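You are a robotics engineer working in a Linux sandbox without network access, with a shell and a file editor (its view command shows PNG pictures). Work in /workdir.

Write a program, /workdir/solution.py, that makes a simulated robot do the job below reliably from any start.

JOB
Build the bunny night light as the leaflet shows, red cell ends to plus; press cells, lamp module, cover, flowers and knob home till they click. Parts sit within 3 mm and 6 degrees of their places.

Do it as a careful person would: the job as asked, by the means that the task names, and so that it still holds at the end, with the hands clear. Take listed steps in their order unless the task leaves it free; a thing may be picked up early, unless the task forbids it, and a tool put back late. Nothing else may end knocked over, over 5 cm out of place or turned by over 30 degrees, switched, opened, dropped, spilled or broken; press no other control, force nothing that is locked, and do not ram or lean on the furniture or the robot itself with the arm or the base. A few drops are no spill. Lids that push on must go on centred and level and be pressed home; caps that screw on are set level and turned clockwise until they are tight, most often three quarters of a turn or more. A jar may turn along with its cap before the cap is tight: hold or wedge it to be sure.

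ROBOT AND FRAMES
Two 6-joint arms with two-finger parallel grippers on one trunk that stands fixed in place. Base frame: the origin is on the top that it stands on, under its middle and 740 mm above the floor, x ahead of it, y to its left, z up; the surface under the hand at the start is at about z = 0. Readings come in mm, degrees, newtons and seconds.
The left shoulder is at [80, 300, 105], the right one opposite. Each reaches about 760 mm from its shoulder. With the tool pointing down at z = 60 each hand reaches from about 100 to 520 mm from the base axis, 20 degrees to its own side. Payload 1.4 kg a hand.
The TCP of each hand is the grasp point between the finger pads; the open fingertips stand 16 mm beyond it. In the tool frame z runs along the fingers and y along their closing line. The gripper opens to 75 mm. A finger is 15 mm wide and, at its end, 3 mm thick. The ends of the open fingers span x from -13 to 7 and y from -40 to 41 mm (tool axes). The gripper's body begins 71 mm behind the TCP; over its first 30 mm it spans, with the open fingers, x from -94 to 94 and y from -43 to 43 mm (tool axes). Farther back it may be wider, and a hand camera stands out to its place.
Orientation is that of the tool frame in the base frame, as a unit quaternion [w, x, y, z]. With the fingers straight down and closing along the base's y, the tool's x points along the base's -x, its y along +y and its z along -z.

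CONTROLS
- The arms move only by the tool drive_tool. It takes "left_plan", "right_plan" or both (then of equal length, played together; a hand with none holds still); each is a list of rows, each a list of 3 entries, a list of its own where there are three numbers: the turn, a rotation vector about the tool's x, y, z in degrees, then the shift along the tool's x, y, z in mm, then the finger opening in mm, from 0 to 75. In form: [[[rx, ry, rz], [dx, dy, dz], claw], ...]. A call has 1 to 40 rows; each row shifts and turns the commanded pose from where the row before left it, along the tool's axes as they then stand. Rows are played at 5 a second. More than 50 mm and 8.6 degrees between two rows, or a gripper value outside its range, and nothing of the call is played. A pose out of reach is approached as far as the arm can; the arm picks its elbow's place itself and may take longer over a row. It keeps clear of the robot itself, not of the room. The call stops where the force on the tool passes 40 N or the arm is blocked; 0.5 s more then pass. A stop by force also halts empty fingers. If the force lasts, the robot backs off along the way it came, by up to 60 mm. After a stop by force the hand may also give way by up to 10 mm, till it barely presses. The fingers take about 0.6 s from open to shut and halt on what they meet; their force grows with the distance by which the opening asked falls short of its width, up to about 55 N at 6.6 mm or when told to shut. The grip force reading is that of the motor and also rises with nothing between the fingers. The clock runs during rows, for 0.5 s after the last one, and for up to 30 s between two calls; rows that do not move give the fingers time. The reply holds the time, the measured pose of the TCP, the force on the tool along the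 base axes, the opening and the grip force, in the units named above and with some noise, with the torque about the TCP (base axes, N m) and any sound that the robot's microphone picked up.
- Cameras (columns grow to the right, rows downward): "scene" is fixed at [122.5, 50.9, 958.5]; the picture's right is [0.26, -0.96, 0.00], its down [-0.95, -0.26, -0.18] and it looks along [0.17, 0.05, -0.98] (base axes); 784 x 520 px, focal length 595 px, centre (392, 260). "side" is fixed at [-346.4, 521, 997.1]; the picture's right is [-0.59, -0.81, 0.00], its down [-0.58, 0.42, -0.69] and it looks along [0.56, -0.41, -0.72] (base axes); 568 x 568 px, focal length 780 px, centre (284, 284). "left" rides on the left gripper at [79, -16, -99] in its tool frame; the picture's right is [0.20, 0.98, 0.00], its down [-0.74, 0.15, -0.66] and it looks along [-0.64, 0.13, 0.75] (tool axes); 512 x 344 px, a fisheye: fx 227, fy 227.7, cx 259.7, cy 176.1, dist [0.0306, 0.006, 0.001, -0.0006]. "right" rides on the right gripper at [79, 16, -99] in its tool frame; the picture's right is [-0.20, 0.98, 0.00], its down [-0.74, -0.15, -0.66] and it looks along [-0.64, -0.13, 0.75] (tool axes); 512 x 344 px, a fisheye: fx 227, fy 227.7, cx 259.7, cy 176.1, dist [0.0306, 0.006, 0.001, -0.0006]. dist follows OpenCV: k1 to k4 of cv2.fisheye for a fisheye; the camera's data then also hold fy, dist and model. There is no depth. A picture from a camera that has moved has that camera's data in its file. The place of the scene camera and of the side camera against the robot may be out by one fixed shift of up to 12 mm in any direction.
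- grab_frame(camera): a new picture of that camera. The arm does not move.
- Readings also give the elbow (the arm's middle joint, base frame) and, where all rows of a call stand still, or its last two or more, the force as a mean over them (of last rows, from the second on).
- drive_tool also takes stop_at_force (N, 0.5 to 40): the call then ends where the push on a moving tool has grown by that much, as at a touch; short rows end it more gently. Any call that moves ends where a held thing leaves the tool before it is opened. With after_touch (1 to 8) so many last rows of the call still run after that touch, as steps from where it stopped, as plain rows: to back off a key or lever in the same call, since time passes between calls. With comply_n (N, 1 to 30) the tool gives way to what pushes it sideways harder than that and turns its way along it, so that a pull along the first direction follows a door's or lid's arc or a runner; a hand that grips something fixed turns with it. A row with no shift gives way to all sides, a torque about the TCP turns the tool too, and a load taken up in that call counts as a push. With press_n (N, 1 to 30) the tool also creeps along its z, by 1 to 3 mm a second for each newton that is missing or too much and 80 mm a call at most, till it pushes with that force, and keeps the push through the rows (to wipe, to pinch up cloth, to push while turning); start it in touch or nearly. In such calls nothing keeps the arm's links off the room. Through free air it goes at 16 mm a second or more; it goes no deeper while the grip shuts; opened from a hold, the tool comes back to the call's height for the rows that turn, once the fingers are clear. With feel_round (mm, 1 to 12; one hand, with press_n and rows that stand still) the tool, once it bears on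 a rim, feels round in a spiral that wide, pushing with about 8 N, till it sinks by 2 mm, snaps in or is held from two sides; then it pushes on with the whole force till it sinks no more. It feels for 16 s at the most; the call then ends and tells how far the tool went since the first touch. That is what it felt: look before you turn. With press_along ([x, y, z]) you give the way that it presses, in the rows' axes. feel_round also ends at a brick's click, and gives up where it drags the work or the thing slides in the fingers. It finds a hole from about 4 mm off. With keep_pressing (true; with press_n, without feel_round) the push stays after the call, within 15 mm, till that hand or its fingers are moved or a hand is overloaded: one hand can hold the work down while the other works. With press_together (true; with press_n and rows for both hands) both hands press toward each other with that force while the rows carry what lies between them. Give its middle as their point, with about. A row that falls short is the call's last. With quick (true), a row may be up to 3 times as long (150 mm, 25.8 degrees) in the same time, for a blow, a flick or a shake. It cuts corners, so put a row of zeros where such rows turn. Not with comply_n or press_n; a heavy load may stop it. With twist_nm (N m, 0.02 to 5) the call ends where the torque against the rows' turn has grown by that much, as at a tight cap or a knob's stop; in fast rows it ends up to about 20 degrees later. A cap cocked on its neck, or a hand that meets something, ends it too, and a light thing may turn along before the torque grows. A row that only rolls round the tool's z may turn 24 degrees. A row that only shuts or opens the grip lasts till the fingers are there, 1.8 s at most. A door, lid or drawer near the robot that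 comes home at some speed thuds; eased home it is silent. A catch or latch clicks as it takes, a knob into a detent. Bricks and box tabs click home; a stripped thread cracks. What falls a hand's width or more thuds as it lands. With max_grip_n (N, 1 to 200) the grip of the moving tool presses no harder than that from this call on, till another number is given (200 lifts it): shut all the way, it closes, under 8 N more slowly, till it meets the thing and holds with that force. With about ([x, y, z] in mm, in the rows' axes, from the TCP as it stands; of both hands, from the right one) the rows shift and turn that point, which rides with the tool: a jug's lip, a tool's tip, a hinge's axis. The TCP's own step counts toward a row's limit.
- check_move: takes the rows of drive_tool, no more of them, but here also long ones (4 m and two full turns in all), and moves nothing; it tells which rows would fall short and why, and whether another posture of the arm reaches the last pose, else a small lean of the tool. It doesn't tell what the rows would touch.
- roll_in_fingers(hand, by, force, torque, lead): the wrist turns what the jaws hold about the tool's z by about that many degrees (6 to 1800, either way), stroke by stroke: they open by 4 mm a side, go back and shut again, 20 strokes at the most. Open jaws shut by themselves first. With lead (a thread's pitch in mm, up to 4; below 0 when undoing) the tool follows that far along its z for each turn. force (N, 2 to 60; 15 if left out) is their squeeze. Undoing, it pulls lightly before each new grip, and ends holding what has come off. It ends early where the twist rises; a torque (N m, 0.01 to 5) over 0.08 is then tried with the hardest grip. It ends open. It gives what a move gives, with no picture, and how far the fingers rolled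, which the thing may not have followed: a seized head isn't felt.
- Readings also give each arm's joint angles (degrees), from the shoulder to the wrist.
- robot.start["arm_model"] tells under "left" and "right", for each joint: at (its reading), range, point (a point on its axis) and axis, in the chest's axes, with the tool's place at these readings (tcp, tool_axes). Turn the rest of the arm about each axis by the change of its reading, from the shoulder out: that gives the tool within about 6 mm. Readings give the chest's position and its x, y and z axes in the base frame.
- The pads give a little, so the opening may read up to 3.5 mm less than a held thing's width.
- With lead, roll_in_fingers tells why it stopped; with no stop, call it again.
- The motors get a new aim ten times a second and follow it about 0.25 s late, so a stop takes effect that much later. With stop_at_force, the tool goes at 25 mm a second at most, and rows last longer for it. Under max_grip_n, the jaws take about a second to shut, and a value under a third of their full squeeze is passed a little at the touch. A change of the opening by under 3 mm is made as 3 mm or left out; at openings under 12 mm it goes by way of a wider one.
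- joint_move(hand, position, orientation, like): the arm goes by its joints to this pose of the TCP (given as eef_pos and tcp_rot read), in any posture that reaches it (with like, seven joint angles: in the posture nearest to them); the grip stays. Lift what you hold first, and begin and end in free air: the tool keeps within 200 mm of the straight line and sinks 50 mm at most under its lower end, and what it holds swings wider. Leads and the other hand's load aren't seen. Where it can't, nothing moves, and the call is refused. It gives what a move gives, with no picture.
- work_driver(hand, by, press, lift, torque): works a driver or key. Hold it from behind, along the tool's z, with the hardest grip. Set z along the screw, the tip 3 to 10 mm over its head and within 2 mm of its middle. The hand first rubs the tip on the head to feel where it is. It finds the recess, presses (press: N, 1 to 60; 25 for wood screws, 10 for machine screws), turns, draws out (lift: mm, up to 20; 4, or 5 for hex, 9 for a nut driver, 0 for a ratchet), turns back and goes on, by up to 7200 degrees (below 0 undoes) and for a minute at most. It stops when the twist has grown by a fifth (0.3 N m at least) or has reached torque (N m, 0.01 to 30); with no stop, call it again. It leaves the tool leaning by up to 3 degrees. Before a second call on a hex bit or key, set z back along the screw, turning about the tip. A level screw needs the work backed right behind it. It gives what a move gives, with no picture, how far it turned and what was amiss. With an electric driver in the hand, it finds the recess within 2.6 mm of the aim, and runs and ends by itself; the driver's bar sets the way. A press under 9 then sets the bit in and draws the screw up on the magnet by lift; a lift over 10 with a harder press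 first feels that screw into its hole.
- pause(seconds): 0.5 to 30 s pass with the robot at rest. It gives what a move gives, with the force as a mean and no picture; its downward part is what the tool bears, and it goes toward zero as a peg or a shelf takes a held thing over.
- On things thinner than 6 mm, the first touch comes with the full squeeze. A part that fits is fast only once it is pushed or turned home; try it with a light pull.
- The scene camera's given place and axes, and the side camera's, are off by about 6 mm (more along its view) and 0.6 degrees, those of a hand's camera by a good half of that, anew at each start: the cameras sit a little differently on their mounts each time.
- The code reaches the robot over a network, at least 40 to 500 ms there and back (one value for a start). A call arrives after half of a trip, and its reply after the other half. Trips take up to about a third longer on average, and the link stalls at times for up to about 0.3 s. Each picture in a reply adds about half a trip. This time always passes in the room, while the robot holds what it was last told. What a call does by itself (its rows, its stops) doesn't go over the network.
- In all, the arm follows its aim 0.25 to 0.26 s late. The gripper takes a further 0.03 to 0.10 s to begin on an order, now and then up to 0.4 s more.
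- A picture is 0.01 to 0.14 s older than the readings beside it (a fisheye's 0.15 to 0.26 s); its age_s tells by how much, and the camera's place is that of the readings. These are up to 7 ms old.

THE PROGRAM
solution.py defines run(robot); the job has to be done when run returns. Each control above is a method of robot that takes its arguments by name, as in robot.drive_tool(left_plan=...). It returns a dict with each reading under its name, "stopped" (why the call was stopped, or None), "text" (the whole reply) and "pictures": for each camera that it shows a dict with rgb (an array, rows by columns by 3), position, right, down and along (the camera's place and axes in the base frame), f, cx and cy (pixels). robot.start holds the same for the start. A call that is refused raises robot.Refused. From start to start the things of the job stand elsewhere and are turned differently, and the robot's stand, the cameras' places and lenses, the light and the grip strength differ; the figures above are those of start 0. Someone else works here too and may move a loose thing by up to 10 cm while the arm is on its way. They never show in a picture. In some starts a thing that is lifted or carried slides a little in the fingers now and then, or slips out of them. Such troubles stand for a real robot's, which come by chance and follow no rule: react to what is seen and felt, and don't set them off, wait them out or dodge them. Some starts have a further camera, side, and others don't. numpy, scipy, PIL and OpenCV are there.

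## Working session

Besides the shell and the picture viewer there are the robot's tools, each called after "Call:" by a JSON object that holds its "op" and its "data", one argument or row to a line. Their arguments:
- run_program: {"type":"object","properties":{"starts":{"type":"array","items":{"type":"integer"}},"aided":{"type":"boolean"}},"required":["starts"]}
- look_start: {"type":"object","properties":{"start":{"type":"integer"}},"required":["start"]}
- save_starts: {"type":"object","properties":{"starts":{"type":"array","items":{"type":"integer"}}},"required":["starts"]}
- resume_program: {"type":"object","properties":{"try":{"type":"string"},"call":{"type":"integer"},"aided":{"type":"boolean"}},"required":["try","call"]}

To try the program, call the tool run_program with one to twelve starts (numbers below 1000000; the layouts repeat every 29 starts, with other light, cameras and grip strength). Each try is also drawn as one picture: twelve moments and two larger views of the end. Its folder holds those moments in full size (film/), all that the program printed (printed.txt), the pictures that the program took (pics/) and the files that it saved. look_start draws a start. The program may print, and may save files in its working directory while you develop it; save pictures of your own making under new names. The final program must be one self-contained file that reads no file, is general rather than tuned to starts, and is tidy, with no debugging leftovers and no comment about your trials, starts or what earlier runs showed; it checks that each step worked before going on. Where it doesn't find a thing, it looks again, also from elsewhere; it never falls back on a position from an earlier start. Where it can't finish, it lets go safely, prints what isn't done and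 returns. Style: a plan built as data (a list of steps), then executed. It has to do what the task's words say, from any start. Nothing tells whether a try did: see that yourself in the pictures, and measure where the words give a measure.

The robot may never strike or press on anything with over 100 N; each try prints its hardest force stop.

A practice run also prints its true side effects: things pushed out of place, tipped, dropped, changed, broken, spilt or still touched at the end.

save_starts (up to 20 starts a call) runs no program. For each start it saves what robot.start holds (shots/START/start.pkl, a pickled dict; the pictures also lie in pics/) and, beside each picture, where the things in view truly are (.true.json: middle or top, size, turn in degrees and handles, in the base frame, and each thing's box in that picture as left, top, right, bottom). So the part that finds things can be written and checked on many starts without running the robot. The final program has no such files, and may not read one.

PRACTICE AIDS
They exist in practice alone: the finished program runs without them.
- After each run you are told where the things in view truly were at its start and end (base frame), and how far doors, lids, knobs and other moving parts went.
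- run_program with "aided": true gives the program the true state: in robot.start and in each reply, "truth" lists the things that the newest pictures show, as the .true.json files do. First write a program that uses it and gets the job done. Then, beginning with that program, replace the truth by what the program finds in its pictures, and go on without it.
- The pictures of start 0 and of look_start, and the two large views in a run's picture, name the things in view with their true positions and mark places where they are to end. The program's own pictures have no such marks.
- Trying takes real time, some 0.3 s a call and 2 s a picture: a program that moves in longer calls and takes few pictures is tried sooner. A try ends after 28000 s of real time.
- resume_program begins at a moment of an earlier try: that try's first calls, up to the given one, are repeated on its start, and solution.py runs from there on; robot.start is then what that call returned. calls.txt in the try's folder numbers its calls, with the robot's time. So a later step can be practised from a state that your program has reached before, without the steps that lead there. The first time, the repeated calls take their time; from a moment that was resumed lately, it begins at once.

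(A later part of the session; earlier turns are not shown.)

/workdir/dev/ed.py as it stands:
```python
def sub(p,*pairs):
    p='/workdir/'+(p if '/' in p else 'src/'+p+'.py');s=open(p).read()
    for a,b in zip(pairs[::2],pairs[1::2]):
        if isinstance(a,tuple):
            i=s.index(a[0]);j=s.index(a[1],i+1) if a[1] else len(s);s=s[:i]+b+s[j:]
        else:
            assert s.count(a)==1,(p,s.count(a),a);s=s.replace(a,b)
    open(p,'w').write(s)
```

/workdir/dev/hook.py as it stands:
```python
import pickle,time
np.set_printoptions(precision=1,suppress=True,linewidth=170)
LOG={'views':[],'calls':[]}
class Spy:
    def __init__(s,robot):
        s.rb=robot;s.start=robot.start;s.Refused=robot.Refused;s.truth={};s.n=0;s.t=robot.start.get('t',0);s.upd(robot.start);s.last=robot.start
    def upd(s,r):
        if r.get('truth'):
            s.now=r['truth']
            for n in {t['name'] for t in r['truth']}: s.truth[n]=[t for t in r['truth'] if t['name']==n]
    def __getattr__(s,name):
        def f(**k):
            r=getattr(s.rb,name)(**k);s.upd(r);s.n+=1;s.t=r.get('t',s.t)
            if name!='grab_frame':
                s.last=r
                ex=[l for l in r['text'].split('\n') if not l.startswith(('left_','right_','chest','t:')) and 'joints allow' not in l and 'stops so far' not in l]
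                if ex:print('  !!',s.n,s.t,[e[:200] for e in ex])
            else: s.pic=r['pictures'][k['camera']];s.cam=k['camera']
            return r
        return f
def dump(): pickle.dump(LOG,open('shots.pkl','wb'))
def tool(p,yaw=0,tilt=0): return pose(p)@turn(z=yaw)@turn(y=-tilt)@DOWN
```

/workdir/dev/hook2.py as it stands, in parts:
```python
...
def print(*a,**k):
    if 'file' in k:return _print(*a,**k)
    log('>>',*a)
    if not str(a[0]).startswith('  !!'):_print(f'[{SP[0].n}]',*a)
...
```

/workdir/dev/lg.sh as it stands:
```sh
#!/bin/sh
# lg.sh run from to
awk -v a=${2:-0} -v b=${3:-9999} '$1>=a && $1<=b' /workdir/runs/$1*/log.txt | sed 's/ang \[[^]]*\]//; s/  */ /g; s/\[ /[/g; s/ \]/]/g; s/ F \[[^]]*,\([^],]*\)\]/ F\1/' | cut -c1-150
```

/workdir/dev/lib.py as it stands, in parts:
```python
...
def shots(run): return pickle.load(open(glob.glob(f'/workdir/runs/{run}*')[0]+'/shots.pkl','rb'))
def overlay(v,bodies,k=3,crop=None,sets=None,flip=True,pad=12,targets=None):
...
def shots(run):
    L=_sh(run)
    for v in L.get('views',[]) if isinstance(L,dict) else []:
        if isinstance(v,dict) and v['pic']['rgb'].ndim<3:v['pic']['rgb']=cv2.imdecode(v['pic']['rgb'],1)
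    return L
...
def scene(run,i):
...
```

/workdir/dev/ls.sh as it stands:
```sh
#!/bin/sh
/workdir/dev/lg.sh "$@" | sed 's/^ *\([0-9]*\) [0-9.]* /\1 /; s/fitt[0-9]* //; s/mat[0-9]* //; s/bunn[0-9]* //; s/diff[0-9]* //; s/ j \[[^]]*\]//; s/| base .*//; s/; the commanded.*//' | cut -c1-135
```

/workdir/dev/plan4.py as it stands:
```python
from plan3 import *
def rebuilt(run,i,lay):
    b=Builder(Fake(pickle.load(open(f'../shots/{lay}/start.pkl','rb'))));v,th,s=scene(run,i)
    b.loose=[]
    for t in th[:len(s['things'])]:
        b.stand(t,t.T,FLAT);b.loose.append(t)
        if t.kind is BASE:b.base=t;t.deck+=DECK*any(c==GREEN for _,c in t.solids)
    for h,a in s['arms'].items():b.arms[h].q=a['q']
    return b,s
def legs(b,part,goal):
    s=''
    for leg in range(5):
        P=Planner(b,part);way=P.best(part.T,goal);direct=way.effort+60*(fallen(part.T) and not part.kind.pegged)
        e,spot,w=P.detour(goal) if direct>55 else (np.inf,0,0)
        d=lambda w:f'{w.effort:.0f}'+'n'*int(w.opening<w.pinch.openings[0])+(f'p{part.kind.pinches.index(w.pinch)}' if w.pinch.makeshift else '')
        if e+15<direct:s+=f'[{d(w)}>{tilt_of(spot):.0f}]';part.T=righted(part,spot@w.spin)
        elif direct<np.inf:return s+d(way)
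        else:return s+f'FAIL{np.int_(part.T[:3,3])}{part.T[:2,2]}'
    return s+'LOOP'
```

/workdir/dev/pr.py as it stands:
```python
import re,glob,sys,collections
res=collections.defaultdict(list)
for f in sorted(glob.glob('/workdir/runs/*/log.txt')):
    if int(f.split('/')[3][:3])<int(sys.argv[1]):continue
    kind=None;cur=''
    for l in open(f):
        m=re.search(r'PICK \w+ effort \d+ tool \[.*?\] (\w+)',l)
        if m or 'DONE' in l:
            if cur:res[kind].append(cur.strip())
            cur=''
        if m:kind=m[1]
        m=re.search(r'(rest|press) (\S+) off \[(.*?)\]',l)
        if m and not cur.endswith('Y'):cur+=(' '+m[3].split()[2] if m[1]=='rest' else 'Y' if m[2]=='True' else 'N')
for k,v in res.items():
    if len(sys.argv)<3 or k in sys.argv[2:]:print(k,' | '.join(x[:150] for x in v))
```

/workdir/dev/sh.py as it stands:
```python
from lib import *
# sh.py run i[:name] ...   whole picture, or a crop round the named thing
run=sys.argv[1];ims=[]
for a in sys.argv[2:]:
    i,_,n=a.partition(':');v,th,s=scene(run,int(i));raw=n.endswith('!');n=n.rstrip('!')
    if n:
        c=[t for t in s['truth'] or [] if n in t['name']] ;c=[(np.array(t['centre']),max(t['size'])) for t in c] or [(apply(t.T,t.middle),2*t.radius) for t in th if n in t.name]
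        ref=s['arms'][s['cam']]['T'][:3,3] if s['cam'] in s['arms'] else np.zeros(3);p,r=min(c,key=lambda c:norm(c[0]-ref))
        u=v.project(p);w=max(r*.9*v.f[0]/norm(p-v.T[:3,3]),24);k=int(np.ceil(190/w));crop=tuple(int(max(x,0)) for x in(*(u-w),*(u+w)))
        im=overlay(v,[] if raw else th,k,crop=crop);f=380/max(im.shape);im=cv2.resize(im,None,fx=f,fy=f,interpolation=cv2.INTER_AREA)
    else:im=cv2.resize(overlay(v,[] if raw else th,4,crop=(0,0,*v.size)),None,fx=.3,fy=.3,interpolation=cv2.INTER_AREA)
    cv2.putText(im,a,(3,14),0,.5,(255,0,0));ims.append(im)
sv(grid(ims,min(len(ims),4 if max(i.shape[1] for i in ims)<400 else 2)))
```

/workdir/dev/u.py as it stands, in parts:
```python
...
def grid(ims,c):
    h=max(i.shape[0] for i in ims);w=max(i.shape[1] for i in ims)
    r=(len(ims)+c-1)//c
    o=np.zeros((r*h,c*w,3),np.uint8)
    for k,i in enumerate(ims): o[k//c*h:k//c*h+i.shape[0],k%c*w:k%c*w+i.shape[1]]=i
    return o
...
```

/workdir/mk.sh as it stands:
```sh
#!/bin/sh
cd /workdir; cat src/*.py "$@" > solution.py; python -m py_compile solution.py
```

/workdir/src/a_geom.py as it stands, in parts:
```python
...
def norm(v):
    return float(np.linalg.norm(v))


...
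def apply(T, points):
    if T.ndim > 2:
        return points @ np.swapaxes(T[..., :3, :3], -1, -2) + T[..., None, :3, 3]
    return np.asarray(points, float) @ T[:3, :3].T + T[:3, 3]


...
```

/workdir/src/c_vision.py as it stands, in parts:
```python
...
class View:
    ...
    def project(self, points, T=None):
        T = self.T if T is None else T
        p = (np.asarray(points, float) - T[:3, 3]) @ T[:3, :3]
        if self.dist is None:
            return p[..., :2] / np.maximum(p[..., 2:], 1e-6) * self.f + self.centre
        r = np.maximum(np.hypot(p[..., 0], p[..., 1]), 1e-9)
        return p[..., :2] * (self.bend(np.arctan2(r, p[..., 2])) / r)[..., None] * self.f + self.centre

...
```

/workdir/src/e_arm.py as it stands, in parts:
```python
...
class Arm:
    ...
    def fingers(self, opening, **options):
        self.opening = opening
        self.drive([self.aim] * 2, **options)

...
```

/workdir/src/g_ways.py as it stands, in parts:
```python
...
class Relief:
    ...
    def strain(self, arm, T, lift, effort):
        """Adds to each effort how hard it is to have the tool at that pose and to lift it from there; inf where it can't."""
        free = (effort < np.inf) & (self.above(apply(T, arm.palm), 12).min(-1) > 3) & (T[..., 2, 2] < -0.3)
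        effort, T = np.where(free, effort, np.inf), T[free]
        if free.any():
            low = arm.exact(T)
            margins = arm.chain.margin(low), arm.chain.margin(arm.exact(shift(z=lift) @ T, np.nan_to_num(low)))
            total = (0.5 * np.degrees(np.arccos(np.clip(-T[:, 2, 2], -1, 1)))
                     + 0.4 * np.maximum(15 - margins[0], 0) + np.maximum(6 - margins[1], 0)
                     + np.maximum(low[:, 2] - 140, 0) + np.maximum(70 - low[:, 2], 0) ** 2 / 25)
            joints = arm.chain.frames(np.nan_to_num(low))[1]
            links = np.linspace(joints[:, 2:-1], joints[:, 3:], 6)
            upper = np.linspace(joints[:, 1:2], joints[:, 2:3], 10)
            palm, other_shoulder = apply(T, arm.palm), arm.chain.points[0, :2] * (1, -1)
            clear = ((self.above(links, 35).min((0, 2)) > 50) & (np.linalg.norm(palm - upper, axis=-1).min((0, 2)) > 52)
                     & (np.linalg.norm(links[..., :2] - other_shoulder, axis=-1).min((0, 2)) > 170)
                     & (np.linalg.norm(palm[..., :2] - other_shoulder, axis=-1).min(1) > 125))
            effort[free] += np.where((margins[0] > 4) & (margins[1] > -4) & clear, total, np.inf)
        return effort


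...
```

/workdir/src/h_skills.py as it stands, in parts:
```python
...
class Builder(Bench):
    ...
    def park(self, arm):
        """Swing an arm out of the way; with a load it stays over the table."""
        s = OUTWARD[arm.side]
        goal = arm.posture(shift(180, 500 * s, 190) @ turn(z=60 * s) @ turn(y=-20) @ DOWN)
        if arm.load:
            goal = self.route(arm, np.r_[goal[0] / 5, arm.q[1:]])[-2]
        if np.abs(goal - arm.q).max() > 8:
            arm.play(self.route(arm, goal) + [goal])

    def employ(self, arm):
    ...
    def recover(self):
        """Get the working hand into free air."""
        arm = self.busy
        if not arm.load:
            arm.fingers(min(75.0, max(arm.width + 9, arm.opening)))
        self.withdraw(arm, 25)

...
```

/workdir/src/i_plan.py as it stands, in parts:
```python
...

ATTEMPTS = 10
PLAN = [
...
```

```bash
cd /workdir/dev && ./q <<'E'
from ed import *
sub('g_ways',
 '''                     & (np.linalg.norm(links[..., :2] - other_shoulder, axis=-1).min((0, 2)) > 170)
''','''                     & (np.linalg.norm(links[..., :2], axis=-1).min((0, 2)) > 95)
                     & (np.linalg.norm(links[..., :2] - other_shoulder, axis=-1).min((0, 2)) > 170)
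''')
sub('h_skills',
 '''        if not arm.load:
            arm.fingers(min(75.0, max(arm.width + 9, arm.opening)))
''','''        if arm.load:
            self.search.rounds -= 1
        else:
            arm.fingers(min(75.0, max(arm.width + 9, arm.opening)))
''')
sub('i_plan','ATTEMPTS = 10','ATTEMPTS = 14')
E
cd ..; ./mk.sh dev/hook.py dev/hook2.py; cd dev; (python plan0.py $(seq 0 14) > /tmp/a.txt & python plan0.py $(seq 15 28) > /tmp/b.txt; wait); cat /tmp/a.txt /tmp/b.txt | cut -c1-170
```

```text
 0 ceR ceR laR coL flR flR flR knR diR buL  12s
 1 ceR ceR laR coL flR flR flR knR diR buL  10s
 2 ceR ceR laR coL flR flR flR knR diR buL  11s
 3 ceR ceR laR coL flR flR flR knR diR buL  11s
 4 ceL ceR laR coL flL31(-30;65,130) flR24(-20;87,70) flR knR diR buL  13s
 5 ceR ceR laR coL flR flR flR knR diR buL  11s
 6 ceL ceL laL coL flL flL flR knR diR buL  13s
 7 ceR ceR laR coL flR flR flR knR diR buL  9s
 8 ceL ceL laR coL flL flR flR knR diR buL  11s
 9 ceR ceR laR coL flR flR flR knR diR buL  11s
10 ceR24(10;108,55) ceR laR coL flR flR flR knR diR buL  11s
11 ceL ceL laR coL flL flR flR knR diR [l12]buL  17s
12 ceR ceR laR coL flR flR flR knR diR buL  11s
13 ceR ceR laR coL flR flR flR knR diR buL  10s
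14 ceR ceR laR coL flR flR flR knR diR [l10]buL  13s
15 ceR22(-10;110,56) ceR laR coL flR23(-0;70,59) flR flR knR diR buL  12s
16 ceL ceL laR coL flR26(-20;84,62) flR flR knR diR buL  13s
17 ceR ceR laR coL flR flR flR knR diR buL  12s
18 ceR ceR laR coL flR flR flR knR diR buL  12s
19 ceL ceL laR coL flR23(-0;72,58) flR flR knR diR buL  10s
20 ceL ceL laL coL flL flR23(-0;75,55) flR knR diR buL  14s
21 ceL ceL laL coL flL flL30(-30;73,129) flR26(-20;77,63) knR diL30(20;64,124) buL  16s
22 ceR ceR laR coL flR flR flR knR diR buL  11s
23 ceR ceR laR coL flR flR flR knR diR buL  10s
24 ceL ceR laR coL flR flR flR knR diR buL  11s
25 ceR ceR laR coL flR flR flR knR diR buL  11s
26 ceR ceR laR coL flR flR flR knR diR buL  10s
27 ceR ceR laR coL flR flR flR knR diR buR  11s
28 ceL ceL laR coL flL flR flR knR diR buL  13s
```

Call:
{"op": "run_program", "data": {
  "starts": [149,156,158,159,166,169],
  "aided": true
}}

```text
start 149: the program ran to its end; ended at 1212 s after 451 calls; force stops 0; side effects: none; picture: runs/032_start149/film.png
truly, at the start (base frame, mm): night light base middle [333.0, 78.0, 29.0], turned -94.0 degrees; yellow diffuser middle [367.0, -181.0, 27.0], turned -91.0 degrees; hollow bunny shade middle [287.0, 230.0, 47.0], turned -41.0 degrees; battery cell middle [292.0, -77.0, 16.0], turned -93.0 degrees; battery cell middle [336.0, -79.0, 16.0], turned -93.0 degrees; lamp module middle [302.0, -173.0, 25.0], turned -93.0 degrees; green lamp cover middle [482.0, 384.0, 30.0], turned -1.0 degrees; wooden dimmer knob middle [387.0, -117.0, 18.0], turned -93.0 degrees; pink flower peg middle [445.0, -79.0, 16.0], turned -93.0 degrees; pink flower peg middle [442.0, -134.0, 16.0], turned -93.0 degrees; pink flower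 peg middle [439.0, -189.0, 16.0], turned -93.0 degrees; night light cover board middle [398.0, 306.0, 5.0], turned -89.0 degrees; night light fittings board middle [364.0, -136.0, 6.0], turned -93.0 degrees; night light leaflet middle [648.0, -5.0, 133.0], turned -86.0 degrees
truly, at the end (base frame, mm): night light base middle [333.0, 79.0, 29.0], turned -95.0 degrees; yellow diffuser middle [332.0, 78.0, 64.0], turned 83.0 degrees; hollow bunny shade middle [334.0, 88.0, 98.0], turned -96.0 degrees; battery cell middle [363.0, 76.0, 25.0], turned -94.0 degrees; battery cell middle [302.0, 81.0, 25.0], turned -94.0 degrees; lamp module middle [332.0, 79.0, 39.0], turned 86.0 degrees; green lamp cover middle [333.0, 79.0, 37.0], turned -95.0 degrees; wooden dimmer knob middle [295.0, 34.0, 56.0], turned -125.0 degrees; pink flower peg middle [301.0, 134.0, 53.0], turned -95.0 degrees; pink flower peg middle [291.0, 101.0, 53.0], turned -92.0 degrees; pink flower peg middle [289.0, 68.0, 53.0], turned -96.0 degrees; night light cover board middle [398.0, 306.0, 5.0], turned -89.0 degrees; night light fittings board middle [364.0, -136.0, 6.0], turned -93.0 degrees
[181] cover: the cover would not go home
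[391] bunny: the bunny is not where it was
[451] The night light is built.

start 156: the program ran to its end; ended at 885 s after 301 calls; force stops 0; side effects: none; picture: runs/032_start156/film.png
truly, at the start (base frame, mm): night light base middle [245.0, 104.0, 29.0], turned -92.0 degrees; yellow diffuser middle [287.0, -162.0, 27.0], turned -92.0 degrees; hollow bunny shade middle [157.0, 248.0, 44.0], turned 174.0 degrees; battery cell middle [213.0, -57.0, 16.0], turned -94.0 degrees; battery cell middle [258.0, -59.0, 16.0], turned -94.0 degrees; lamp module middle [222.0, -152.0, 25.0], turned -94.0 degrees; green lamp cover middle [380.0, 413.0, 30.0], turned -1.0 degrees; wooden dimmer knob middle [308.0, -98.0, 18.0], turned -94.0 degrees; pink flower peg middle [366.0, -61.0, 16.0], turned -94.0 degrees; pink flower peg middle [363.0, -116.0, 16.0], turned -94.0 degrees; pink flower peg middle [359.0, -171.0, 16.0], turned -94.0 degrees; night light cover board middle [313.0, 319.0, 5.0], turned -98.0 degrees; night light fittings board middle [285.0, -116.0, 6.0], turned -94.0 degrees; night light leaflet middle [567.0, 113.0, 133.0], turned -94.0 degrees
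truly, at the end (base frame, mm): night light base middle [245.0, 104.0, 29.0], turned -92.0 degrees; yellow diffuser middle [246.0, 103.0, 64.0], turned 89.0 degrees; hollow bunny shade middle [246.0, 112.0, 98.0], turned -92.0 degrees; battery cell middle [276.0, 103.0, 25.0], turned -92.0 degrees; battery cell middle [214.0, 104.0, 25.0], turned -92.0 degrees; lamp module middle [245.0, 104.0, 39.0], turned 88.0 degrees; green lamp cover middle [245.0, 104.0, 37.0], turned -92.0 degrees; wooden dimmer knob middle [209.0, 57.0, 56.0], turned -68.0 degrees; pink flower peg middle [201.0, 91.0, 53.0], turned 29.0 degrees; pink flower peg middle [203.0, 124.0, 53.0], turned 88.0 degrees; pink flower peg middle [211.0, 157.0, 53.0], turned -92.0 degrees; night light cover board middle [313.0, 319.0, 5.0], turned -98.0 degrees; night light fittings board middle [283.0, -117.0, 6.0], turned -94.0 degrees
[187] knob: the knob is not where it was
[194] knob: the knob is not where it was
[201] knob: the knob is not where it was
[208] knob: the knob is not where it was
[215] knob: the knob is not where it was
[301] The night light is built.

start 158: the program ran to its end; ended at 738 s after 263 calls; force stops 0; side effects: none; picture: runs/032_start158/film.png
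truly, at the start (base frame, mm): night light base middle [308.0, -14.0, 29.0], turned -94.0 degrees; yellow diffuser middle [342.0, -287.0, 27.0], turned -92.0 degrees; hollow bunny shade middle [268.0, 351.0, 19.0], turned 17.0 degrees; battery cell middle [269.0, -183.0, 16.0], turned -93.0 degrees; battery cell middle [314.0, -185.0, 16.0], turned -93.0 degrees; lamp module middle [278.0, -278.0, 25.0], turned -93.0 degrees; green lamp cover middle [288.0, 142.0, 32.0], turned -180.0 degrees; wooden dimmer knob middle [363.0, -223.0, 18.0], turned -93.0 degrees; pink flower peg middle [422.0, -187.0, 16.0], turned -93.0 degrees; pink flower peg middle [418.0, -242.0, 16.0], turned -93.0 degrees; pink flower peg middle [415.0, -297.0, 16.0], turned -93.0 degrees; night light fittings board middle [340.0, -242.0, 6.0], turned -93.0 degrees; night light cover board middle [372.0, 187.0, 5.0], turned -87.0 degrees; night light leaflet middle [627.0, -161.0, 133.0], turned -91.0 degrees
truly, at the end (base frame, mm): night light base middle [308.0, -14.0, 29.0], turned -95.0 degrees; yellow diffuser middle [308.0, -15.0, 64.0], turned -124.0 degrees; hollow bunny shade middle [309.0, -4.0, 98.0], turned -94.0 degrees; battery cell middle [277.0, -12.0, 25.0], turned -94.0 degrees; battery cell middle [339.0, -17.0, 25.0], turned -94.0 degrees; lamp module middle [308.0, -14.0, 39.0], turned -94.0 degrees; green lamp cover middle [308.0, -14.0, 37.0], turned -95.0 degrees; wooden dimmer knob middle [270.0, -59.0, 56.0], turned -129.0 degrees; pink flower peg middle [266.0, 8.0, 53.0], turned -35.0 degrees; pink flower peg middle [264.0, -25.0, 53.0], turned -35.0 degrees; pink flower peg middle [276.0, 41.0, 53.0], turned -155.0 degrees; night light fittings board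 middle [341.0, -242.0, 6.0], turned -94.0 degrees; night light cover board middle [372.0, 187.0, 5.0], turned -87.0 degrees
[212] bunny: the bunny slipped out of the fingers
[263] The night light is built.

start 159: the program ran to its end; ended at 685 s after 257 calls; force stops 0; side effects: none; picture: runs/032_start159/film.png
truly, at the start (base frame, mm): night light base middle [284.0, 49.0, 29.0], turned -91.0 degrees; yellow diffuser middle [338.0, -229.0, 27.0], turned -90.0 degrees; hollow bunny shade middle [180.0, 197.0, 43.0], turned 154.0 degrees; battery cell middle [262.0, -126.0, 16.0], turned -92.0 degrees; battery cell middle [307.0, -128.0, 16.0], turned -92.0 degrees; lamp module middle [274.0, -222.0, 25.0], turned -92.0 degrees; green lamp cover middle [390.0, 276.0, 32.0], turned -79.0 degrees; wooden dimmer knob middle [358.0, -165.0, 18.0], turned -92.0 degrees; pink flower peg middle [415.0, -127.0, 16.0], turned -92.0 degrees; pink flower peg middle [413.0, -182.0, 16.0], turned -92.0 degrees; pink flower peg middle [411.0, -237.0, 16.0], turned -92.0 degrees; night light cover board middle [326.0, 242.0, 5.0], turned -91.0 degrees; night light fittings board middle [335.0, -184.0, 6.0], turned -92.0 degrees; night light leaflet middle [612.0, -21.0, 133.0], turned -93.0 degrees
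truly, at the end (base frame, mm): night light base middle [284.0, 49.0, 29.0], turned -90.0 degrees; yellow diffuser middle [284.0, 49.0, 64.0], turned 59.0 degrees; hollow bunny shade middle [284.0, 58.0, 98.0], turned -91.0 degrees; battery cell middle [315.0, 48.0, 25.0], turned -90.0 degrees; battery cell middle [253.0, 49.0, 25.0], turned -90.0 degrees; lamp module middle [284.0, 49.0, 39.0], turned 90.0 degrees; green lamp cover middle [284.0, 49.0, 37.0], turned -90.0 degrees; wooden dimmer knob middle [250.0, 1.0, 56.0], turned -124.0 degrees; pink flower peg middle [241.0, 35.0, 53.0], turned -30.0 degrees; pink flower peg middle [241.0, 68.0, 53.0], turned 30.0 degrees; pink flower peg middle [249.0, 101.0, 53.0], turned -149.0 degrees; night light cover board middle [326.0, 242.0, 5.0], turned -91.0 degrees; night light fittings board middle [335.0, -184.0, 6.0], turned -92.0 degrees
[257] The night light is built.

start 166: the program ran to its end; ended at 650 s after 267 calls; force stops 0; side effects: none; picture: runs/032_start166/film.png
truly, at the start (base frame, mm): night light base middle [302.0, 151.0, 29.0], turned -91.0 degrees; yellow diffuser middle [385.0, -97.0, 27.0], turned -81.0 degrees; hollow bunny shade middle [211.0, 298.0, 45.0], turned 154.0 degrees; battery cell middle [294.0, -7.0, 16.0], turned -83.0 degrees; battery cell middle [339.0, -2.0, 16.0], turned -83.0 degrees; lamp module middle [320.0, -100.0, 25.0], turned -83.0 degrees; green lamp cover middle [357.0, 488.0, 31.0], turned -109.0 degrees; wooden dimmer knob middle [395.0, -31.0, 18.0], turned -83.0 degrees; pink flower peg middle [446.0, 16.0, 16.0], turned -83.0 degrees; pink flower peg middle [452.0, -39.0, 16.0], turned -83.0 degrees; pink flower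 peg middle [458.0, -94.0, 16.0], turned -83.0 degrees; night light cover board middle [335.0, 380.0, 5.0], turned -83.0 degrees; night light leaflet middle [618.0, 252.0, 133.0], turned -86.0 degrees; night light fittings board middle [375.0, -53.0, 6.0], turned -83.0 degrees
truly, at the end (base frame, mm): night light base middle [303.0, 151.0, 29.0], turned -90.0 degrees; yellow diffuser middle [303.0, 152.0, 64.0], turned -60.0 degrees; hollow bunny shade middle [303.0, 161.0, 98.0], turned -90.0 degrees; battery cell middle [334.0, 151.0, 25.0], turned -91.0 degrees; battery cell middle [272.0, 152.0, 25.0], turned -91.0 degrees; lamp module middle [303.0, 151.0, 39.0], turned 89.0 degrees; green lamp cover middle [303.0, 151.0, 37.0], turned -91.0 degrees; wooden dimmer knob middle [268.0, 104.0, 56.0], turned -73.0 degrees; pink flower peg middle [267.0, 204.0, 53.0], turned 150.0 degrees; pink flower peg middle [260.0, 171.0, 53.0], turned -149.0 degrees; pink flower peg middle [260.0, 138.0, 53.0], turned -91.0 degrees; night light cover board middle [335.0, 380.0, 5.0], turned -83.0 degrees
[153] knob: the knob is not where it was
[233] bunny: the bunny does not sit in its place
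[267] The night light is built.

start 169: the program ran to its end; ended at 565 s after 221 calls; force stops 0; side effects: none; picture: runs/032_start169/film.png
truly, at the start (base frame, mm): night light base middle [280.0, 70.0, 29.0], turned -96.0 degrees; yellow diffuser middle [340.0, -176.0, 27.0], turned -86.0 degrees; hollow bunny shade middle [258.0, 286.0, 47.0], turned -57.0 degrees; battery cell middle [256.0, -80.0, 16.0], turned -87.0 degrees; battery cell middle [301.0, -78.0, 16.0], turned -87.0 degrees; lamp module middle [275.0, -174.0, 25.0], turned -87.0 degrees; green lamp cover middle [375.0, 301.0, 32.0], turned -93.0 degrees; wooden dimmer knob middle [355.0, -110.0, 18.0], turned -87.0 degrees; pink flower peg middle [409.0, -68.0, 16.0], turned -87.0 degrees; pink flower peg middle [411.0, -123.0, 16.0], turned -87.0 degrees; pink flower peg middle [414.0, -178.0, 16.0], turned -87.0 degrees; night light cover board middle [325.0, 304.0, 5.0], turned -93.0 degrees; night light fittings board middle [334.0, -131.0, 6.0], turned -87.0 degrees; night light leaflet middle [611.0, 53.0, 133.0], turned -82.0 degrees
truly, at the end (base frame, mm): night light base middle [280.0, 70.0, 29.0], turned -96.0 degrees; yellow diffuser middle [280.0, 70.0, 64.0], turned 25.0 degrees; hollow bunny shade middle [281.0, 79.0, 98.0], turned -95.0 degrees; battery cell middle [249.0, 73.0, 25.0], turned -96.0 degrees; battery cell middle [311.0, 67.0, 25.0], turned -96.0 degrees; lamp module middle [280.0, 70.0, 39.0], turned 85.0 degrees; green lamp cover middle [280.0, 70.0, 37.0], turned -96.0 degrees; wooden dimmer knob middle [242.0, 26.0, 56.0], turned -126.0 degrees; pink flower peg middle [250.0, 126.0, 53.0], turned -95.0 degrees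; pink flower peg middle [239.0, 94.0, 53.0], turned -97.0 degrees; pink flower peg middle [236.0, 61.0, 53.0], turned -36.0 degrees; night light cover board middle [325.0, 304.0, 5.0], turned -93.0 degrees; night light fittings board middle [333.0, -132.0, 6.0], turned -87.0 degrees
[175] diffuser: the diffuser is not where it was
[221] The night light is built.
```

```bash
cd /workdir/dev; python pr.py 032 2>&1 | cut -c1-520; awk '/PICK.*cover/{p=1} p' ../runs/032_start149/log.txt | awk '$1<=215' | sed 's/  */ /g; s/\[ /[/g; s/fitt[0-9]* //; s/mat[0-9]* //; s/flow[0-9]* //g' | cut -c1-150 | grep -v "rest" | head -30;  awk '/PICK.*cover/{p=1} p' ../runs/032_start149/log.txt | awk '$1<=215' | grep "rest" | sed 's/  */ /g; s/\[ /[/g' | cut -c1-100 | awk 'NR<=6 || NR%6==0'
```

```text
cell 4.7Y | 5.5Y | 5.5Y | 5.6Y | 4.5Y | 4.8Y | 4.6Y | 4.7Y | 5.6Y | 5.8Y | 5.3Y | 5.1Y
lamp 5.1Y | 6.Y | 5.9Y | 5.3Y | 6.3Y | 5.6Y
cover 17.6 17.5 18.1 18.8 20.5 19.2 18.4 18. 19.3 20.6 20.3 19.6 19.2 20.8 22.7 20.1 18.8 18.6 19.9 21.6 -5.7 | 15.4 15.6 16. 16.1 16.4 14.8 15.6 16.2 16.2 16.5 14.1 6.6 1.7Y | 3.8Y | 2.Y | 3.1Y | 3.9Y | 2.5Y
flower 6.5Y | 5.2Y | 5.5Y | 7.N 6.9 5.5Y | 5.5Y | 5.3Y | 6.7Y | 5.4Y | 6.3Y | 6.3Y | 5.3Y | 6.Y | 6.2Y | 6.4Y | 6.4Y | 6.1Y | 5.5Y | 6.4Y
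knob 10.1 4.4Y | 5.4Y | 10.6 10.6 10.5 10.6 10.7 7.6Y | 10.2 10.4 7.5Y | 3.4Y | 7.7Y
diffuser 0.4 0.2 | 1.2 0.6 | 3.6 0.6 0.4 | 1.6 0.4 | 1.7 1.5 | 2.4 2.
bunny -10.6 | -26.5 | 15.7 8.1 1. 0.1 | -37.3 | 17.9 12.5 6.8 1.5 0.1 | -37.6 | 14.6 4.6 1.4 1.5 | -37.2 | 15.8 10.2 10. 9.9 9.5 10. 11. 9.8 8.4 8.3 7.6 | 20. 16.1 6.6 4.9 4.8 4.8 5.2 5. 5.1 4.8 4.8 4.7 | 17.6 11.6 5.9 0.2 -0.4 | 16.1 8.9 3. 0.5 0.4
 75 197.3 PICK left effort 9 tool [-0. -0.1 -1. ] cover [482.5 386.1 29.6] y-1 t4 TRUE [482 384 30] y-1 t5
 78 211.8 look#18 l j [-0.1 2.8 2.7] cove96 bunn33 
 81 217.5 look#19 l j [0.3 -0.5 -0.5] cove97 
 83 220.9 look#20 l j [0.9 0.2 0.8] cove93 
 85 223.8 picked w 38.4 grip err [-1.6 0.2 -0.5 -0.2 0. -0. ]
 85 223.8 INSERT base [331.8 77.8 28.9] y-95 t0 TRUE [332 78 29] y-95 t0
 87 230.7 look#21 l j [-0.2 -0. -0.2] base81 bunn31 | held 0.90/475 ERR [1.2 -0.3 -0. ] y1 t0/1
 91 240.9 look#22 l j [0.1 0. -0.5] base92 knob90 bunn6 | held 0.88/474 ERR [0.6 -0.6 0.5] y-0 t0/0
 95 249.4 look#23 l j [-0.1 -0.6 -0.1] base80 knob90 bunn5 | held 0.87/475 ERR [0.6 -0.9 0.5] y-0 t0/0
115 305.0 look#24 l j [0.1 0.4 -0.2] base80 knob86 bunn3 | held 0.89/479 ERR [1.1 -0.5 0.6] y0 t1/0
119 313.5 look#25 l j [0.3 -0.1 0. ] base82 knob90 bunn4 | held 0.87/479 ERR [1.4 0.1 0.7] y-0 t0/1
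138 366.1 look#26 l j [-0. -0.2 0.1] base86 knob90 bunn4 | held 0.87/478 ERR [0.3 -0.8 -0.1] y0 t1/1 GRIP [1.3 0.2 -0. -0.3 1. -0.2]
158 421.1 look#27 l j [-0.5 -0.6 0.3] base80 knob90 bunn4 | held 0.87/477 ERR [1.3 -0.9 0.7] y-0 t0/1
162 429.8 look#28 l j [0.3 0.5 -0.1] base85 knob93 bunn1 | held 0.87/478 ERR [0.5 0.1 0.1] y0 t0/0
165 435.9 look#29 l j [0.3 0.3 -0.1] base78 knob76 bunn0 | held 0.87/477 ERR [0.2 0.3 0.3] y-0 t0/0
181 483.7 >> cover: the cover would not go home
182 485.3 SET DOWN [376.1 306.2 9. ] 0
186 496.9 look#30 l j [0.1 -0.1 2.2] base78 diff100 knob93 bunn14 | held 0.92/477 ERR [0.5 -0.4 0.1] y-0 t1/0
188 503.2 let go off [46.4 227.6 -5.7] ang [-0.2 -0.2 -52.1] F [0.4, 0.6, -0.1] w 38.4
190 505.9 PICK left effort 3 tool [0. 0. -1.] cover [376.1 306.2 32. ] y-147 t0 TRUE [378 305 32] y-147 t0
192 510.6 look#31 l j [-0.7 -0.6 1.1] base97 bunn0 cove97 
194 515.3 look#32 l j [0.5 0. 0.3] base100 bunn0 cove95 
196 518.2 picked w 39.2 grip err [1.9 0.1 3.1 -0.2 0.5 0.1]
196 518.2 INSERT base [331.4 78.3 28.8] y-95 t0 TRUE [332 78 29] y-94 t0
198 524.6 look#33 l j [-0.1 0.8 0.7] base88 | held 0.89/371 ERR [-0.2 -0.2 2.9] y0 t1/2
202 534.5 look#34 l j [-0.3 -0.5 -0.4] bunn21 | held 0.89/367 ERR [0.1 0.2 1.5] y-0 t0/0
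 98 261.2 rest 10.7 off [-5.7 0.4 17.6] ang [-0.3 0.6 0.8] F [1.5, -1.3, 10.7] w 38.4
101 269.5 rest -0.2 off [-4.1 1.5 17.5] ang [0.5 1.2 0.1] F [0.7, 0.1, 5.2] w 38.4
104 278.0 rest 0.6 off [-1.3 1.5 18.1] ang [0.5 0.5 -0.4] F [-0.2, 0.8, 5.3] w 38.4
107 286.1 rest 0.7 off [1.3 0.8 18.8] ang [0.7 0.1 0.1] F [-1.1, 0.4, 3.0] w 38.4
110 294.3 rest 1.7 off [4. -1.2 20.5] ang [0.1 -0.8 -0. ] F [-0.1, -0.7, 3.0] w 38.4
122 325.4 rest 12.2 off [-0.4 -0.9 19.2] ang [-0.4 -0.5 0. ] F [0.9, -1.1, 9.7] w 38.4
144 385.9 rest -0.7 off [-2.7 1.3 19.6] ang [0.7 0.9 0. ] F [1.0, -0.3, 5.1] w 38.4
174 464.2 rest -0.2 off [-2.6 2. 18.6] ang [1.1 0.8 0.2] F [-0.8, 0.1, 4.2] w 38.4
211 562.1 rest 0.5 off [-0.5 0.5 16. ] ang [-0.1 0.3 0. ] F [0.9, -0.1, 4.6] w 39.3
```

```bash
cd /workdir/dev; ./ls.sh 032_start156 182 225 | sed 's/flow[0-9]* //g'; ./ls.sh 032_start166 148 164
```

```text
182 >> !! 182 505.5 ['heard: snap']
182 press True off [1.7 -1.1 -2.4] F 12.2 w 20.5
183 rest -0.3 off [1.3 -0.5 -0.2] F 3.4 w 20.5
183 let go off [1.3 -0.5 -0.2] F 3.4 w 20.5
185 DONE flower [200. 91.9 52.9] y148 t0 TRUE [201 91 53] y29 t0 
185 PICK right effort 0 tool [0. -0. -1.] knob [307.4 -97.5 17.7] y-3 t0 TRUE [307 -99 18] y-94 t0
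187 look#41 r knob18 
187 find knob NONE
187 >> knob: the knob is not where it was
191 scene#42 base92 bunn90
191 find knob [306. -98.2 17.5] y-1 t0 TRUE [307 -99 18] y-94 t0 seen 0.82
191 PICK right effort 2 tool [0. 0. -1.] knob [306. -98.2 17.5] y-1 t0 TRUE [307 -99 18] y-94 t0
194 look#43 r knob15 
194 find knob NONE
194 >> knob: the knob is not where it was
198 scene#44 base92 bunn90
198 find knob [306. -98.2 17.5] y-1 t0 TRUE [307 -99 18] y-94 t0 seen 0.82
198 PICK right effort 1 tool [0. 0. -1.] knob [306. -98.2 17.5] y-1 t0 TRUE [307 -99 18] y-94 t0
201 look#45 r knob24 
201 find knob NONE
201 >> knob: the knob is not where it was
205 scene#46 base92 bunn88
205 find knob [305.8 -98.3 17.5] y-1 t0 TRUE [307 -99 18] y-94 t0 seen 0.79
205 PICK right effort 4 tool [-0. 0. -1.] knob [305.8 -98.3 17.5] y-1 t0 TRUE [307 -99 18] y-94 t0
208 look#47 r knob24 
208 find knob NONE
208 >> knob: the knob is not where it was
212 scene#48 base93 bunn86
212 find knob [305.9 -96.8 20.1] y-130 t89 TRUE [307 -99 18] y-94 t0 seen 0.83
212 find knob [305.8 -98.4 17.5] y-1 t0 TRUE [307 -99 18] y-94 t0 seen 0.79
212 PICK right effort 7 tool [-0. 0. -1.] knob [305.8 -98.4 17.5] y-1 t0 TRUE [307 -99 18] y-94 t0
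215 look#49 r knob27 
215 find knob NONE
215 >> knob: the knob is not where it was
219 scene#50 base94 bunn85
219 find knob [305.8 -98.4 17.5] y-0 t0 TRUE [307 -99 18] y-94 t0 seen 0.85
219 PICK right effort 6 tool [0. 0. -1.] knob [305.8 -98.4 17.5] y-0 t0 TRUE [307 -99 18] y-94 t0
221 look#51 r knob83 
223 look#52 r knob78 
225 picked w 20.8 grip err [-1. 0. -0.3 -0. -0.1 -2.3]
225 INSERT base [243.7 104.1 29.] y-92 t0 TRUE [245 104 29] y-92 t0
148 >> !! 148 357.1 ['heard: snap']
148 press True off [-0. -1.5 -1.1] F 12.9 w 21.1
149 rest 0.7 off [0.2 -0.2 0.7] F 2.8 w 21.1
149 let go off [0.2 -0.2 0.7] F 2.8 w 21.1
151 DONE flower [259. 138.1 52.9] y29 t0 TRUE [259 138 53] y-91 t0 
151 PICK right effort 8 tool [-0. -0. -1.] knob [394.4 -31.1 17.6] y1 t0 TRUE [394 -30 18] y-83 t0
153 look#37 r knob36 
153 find knob NONE
153 >> knob: the knob is not where it was
157 scene#38 base84 bunn94
157 find knob [394.2 -30.5 17.5] y-2 t0 TRUE [394 -30 18] y-83 t0 seen 0.87
157 PICK right effort 11 tool [0. 0. -1.] knob [394.2 -30.5 17.5] y-2 t0 TRUE [394 -30 18] y-83 t0
159 look#39 r knob77 
161 look#40 r knob78 
163 picked w 20.6 grip err [-0.6 0.1 -1.5 -0.4 -0.1 0.3]
163 INSERT base [302.9 151. 28.9] y-91 t0 TRUE [303 152 29] y-91 t0
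```

```bash
cd /workdir/dev; python sh.py 032_start149 18 22 25 34; cp v.png v1.png; ./q <<'E'
from ast1 import *
for i in (16,17,18,21,22,25,30,34,36):
    s=shots('032_start149')['views'][i];print(i,[(t['name'][-6:],t['centre'],t['yaw'],t['tilt']) for t in s['truth'] if any(k in t['name'] for k in('bunny','green','module'))])
ims=[]
for run,i in (('032_start156',41),('032_start156',47),('032_start156',51),('032_start166',37)):
    v,th,s=scene(run,i);p=[t for t in th if t.name=='knob'][0]
    c=v.project(apply(p.T,p.middle)).astype(int);x0,y0=np.clip(c-40,0,(412,244))
    ims.append(overlay(v,[p],4,crop=(x0,y0,x0+80,y0+80)))
sv(grid(ims,4),'/workdir/dev/v.png')
E
```

```text
16 [(' shade', [287.0, 230.0, 47.0], -41.0, 0), ('module', [333.0, 79.0, 53.0], 86.0, 0), (' cover', [482.0, 384.0, 30.0], -1.0, 5)]
17 [(' shade', [287.0, 230.0, 47.0], -41.0, 0), ('module', [332.0, 77.0, 48.0], 86.0, 0), (' cover', [482.0, 384.0, 30.0], -1.0, 5)]
18 [(' shade', [287.0, 230.0, 47.0], -41.0, 0), ('module', [332.0, 78.0, 39.0], 86.0, 0), (' cover', [482.0, 384.0, 30.0], -1.0, 5)]
21 [(' shade', [287.0, 230.0, 47.0], -41.0, 0), ('module', [332.0, 78.0, 39.0], 86.0, 0), (' cover', [314.0, 174.0, 96.0], -94.0, 1)]
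22 [(' shade', [272.0, 150.0, 22.0], 5.0, 90), ('module', [332.0, 78.0, 39.0], 86.0, 0), (' cover', [331.0, 76.0, 92.0], -95.0, 0)]
25 [(' shade', [274.0, 151.0, 22.0], 10.0, 89), ('module', [332.0, 78.0, 39.0], 86.0, 1), (' cover', [331.0, 77.0, 93.0], -95.0, 1)]
30 [(' shade', [272.0, 153.0, 22.0], 16.0, 90), ('module', [332.0, 78.0, 39.0], 86.0, 1), (' cover', [376.0, 303.0, 51.0], -147.0, 0)]
34 [(' shade', [272.0, 153.0, 22.0], 16.0, 90), ('module', [332.0, 78.0, 39.0], 86.0, 1), (' cover', [332.0, 78.0, 90.0], -95.0, 0)]
36 [(' shade', [270.0, 159.0, 22.0], 16.0, 90), ('module', [332.0, 78.0, 39.0], 86.0, 0), (' cover', [331.0, 79.0, 91.0], -94.0, 0)]
```

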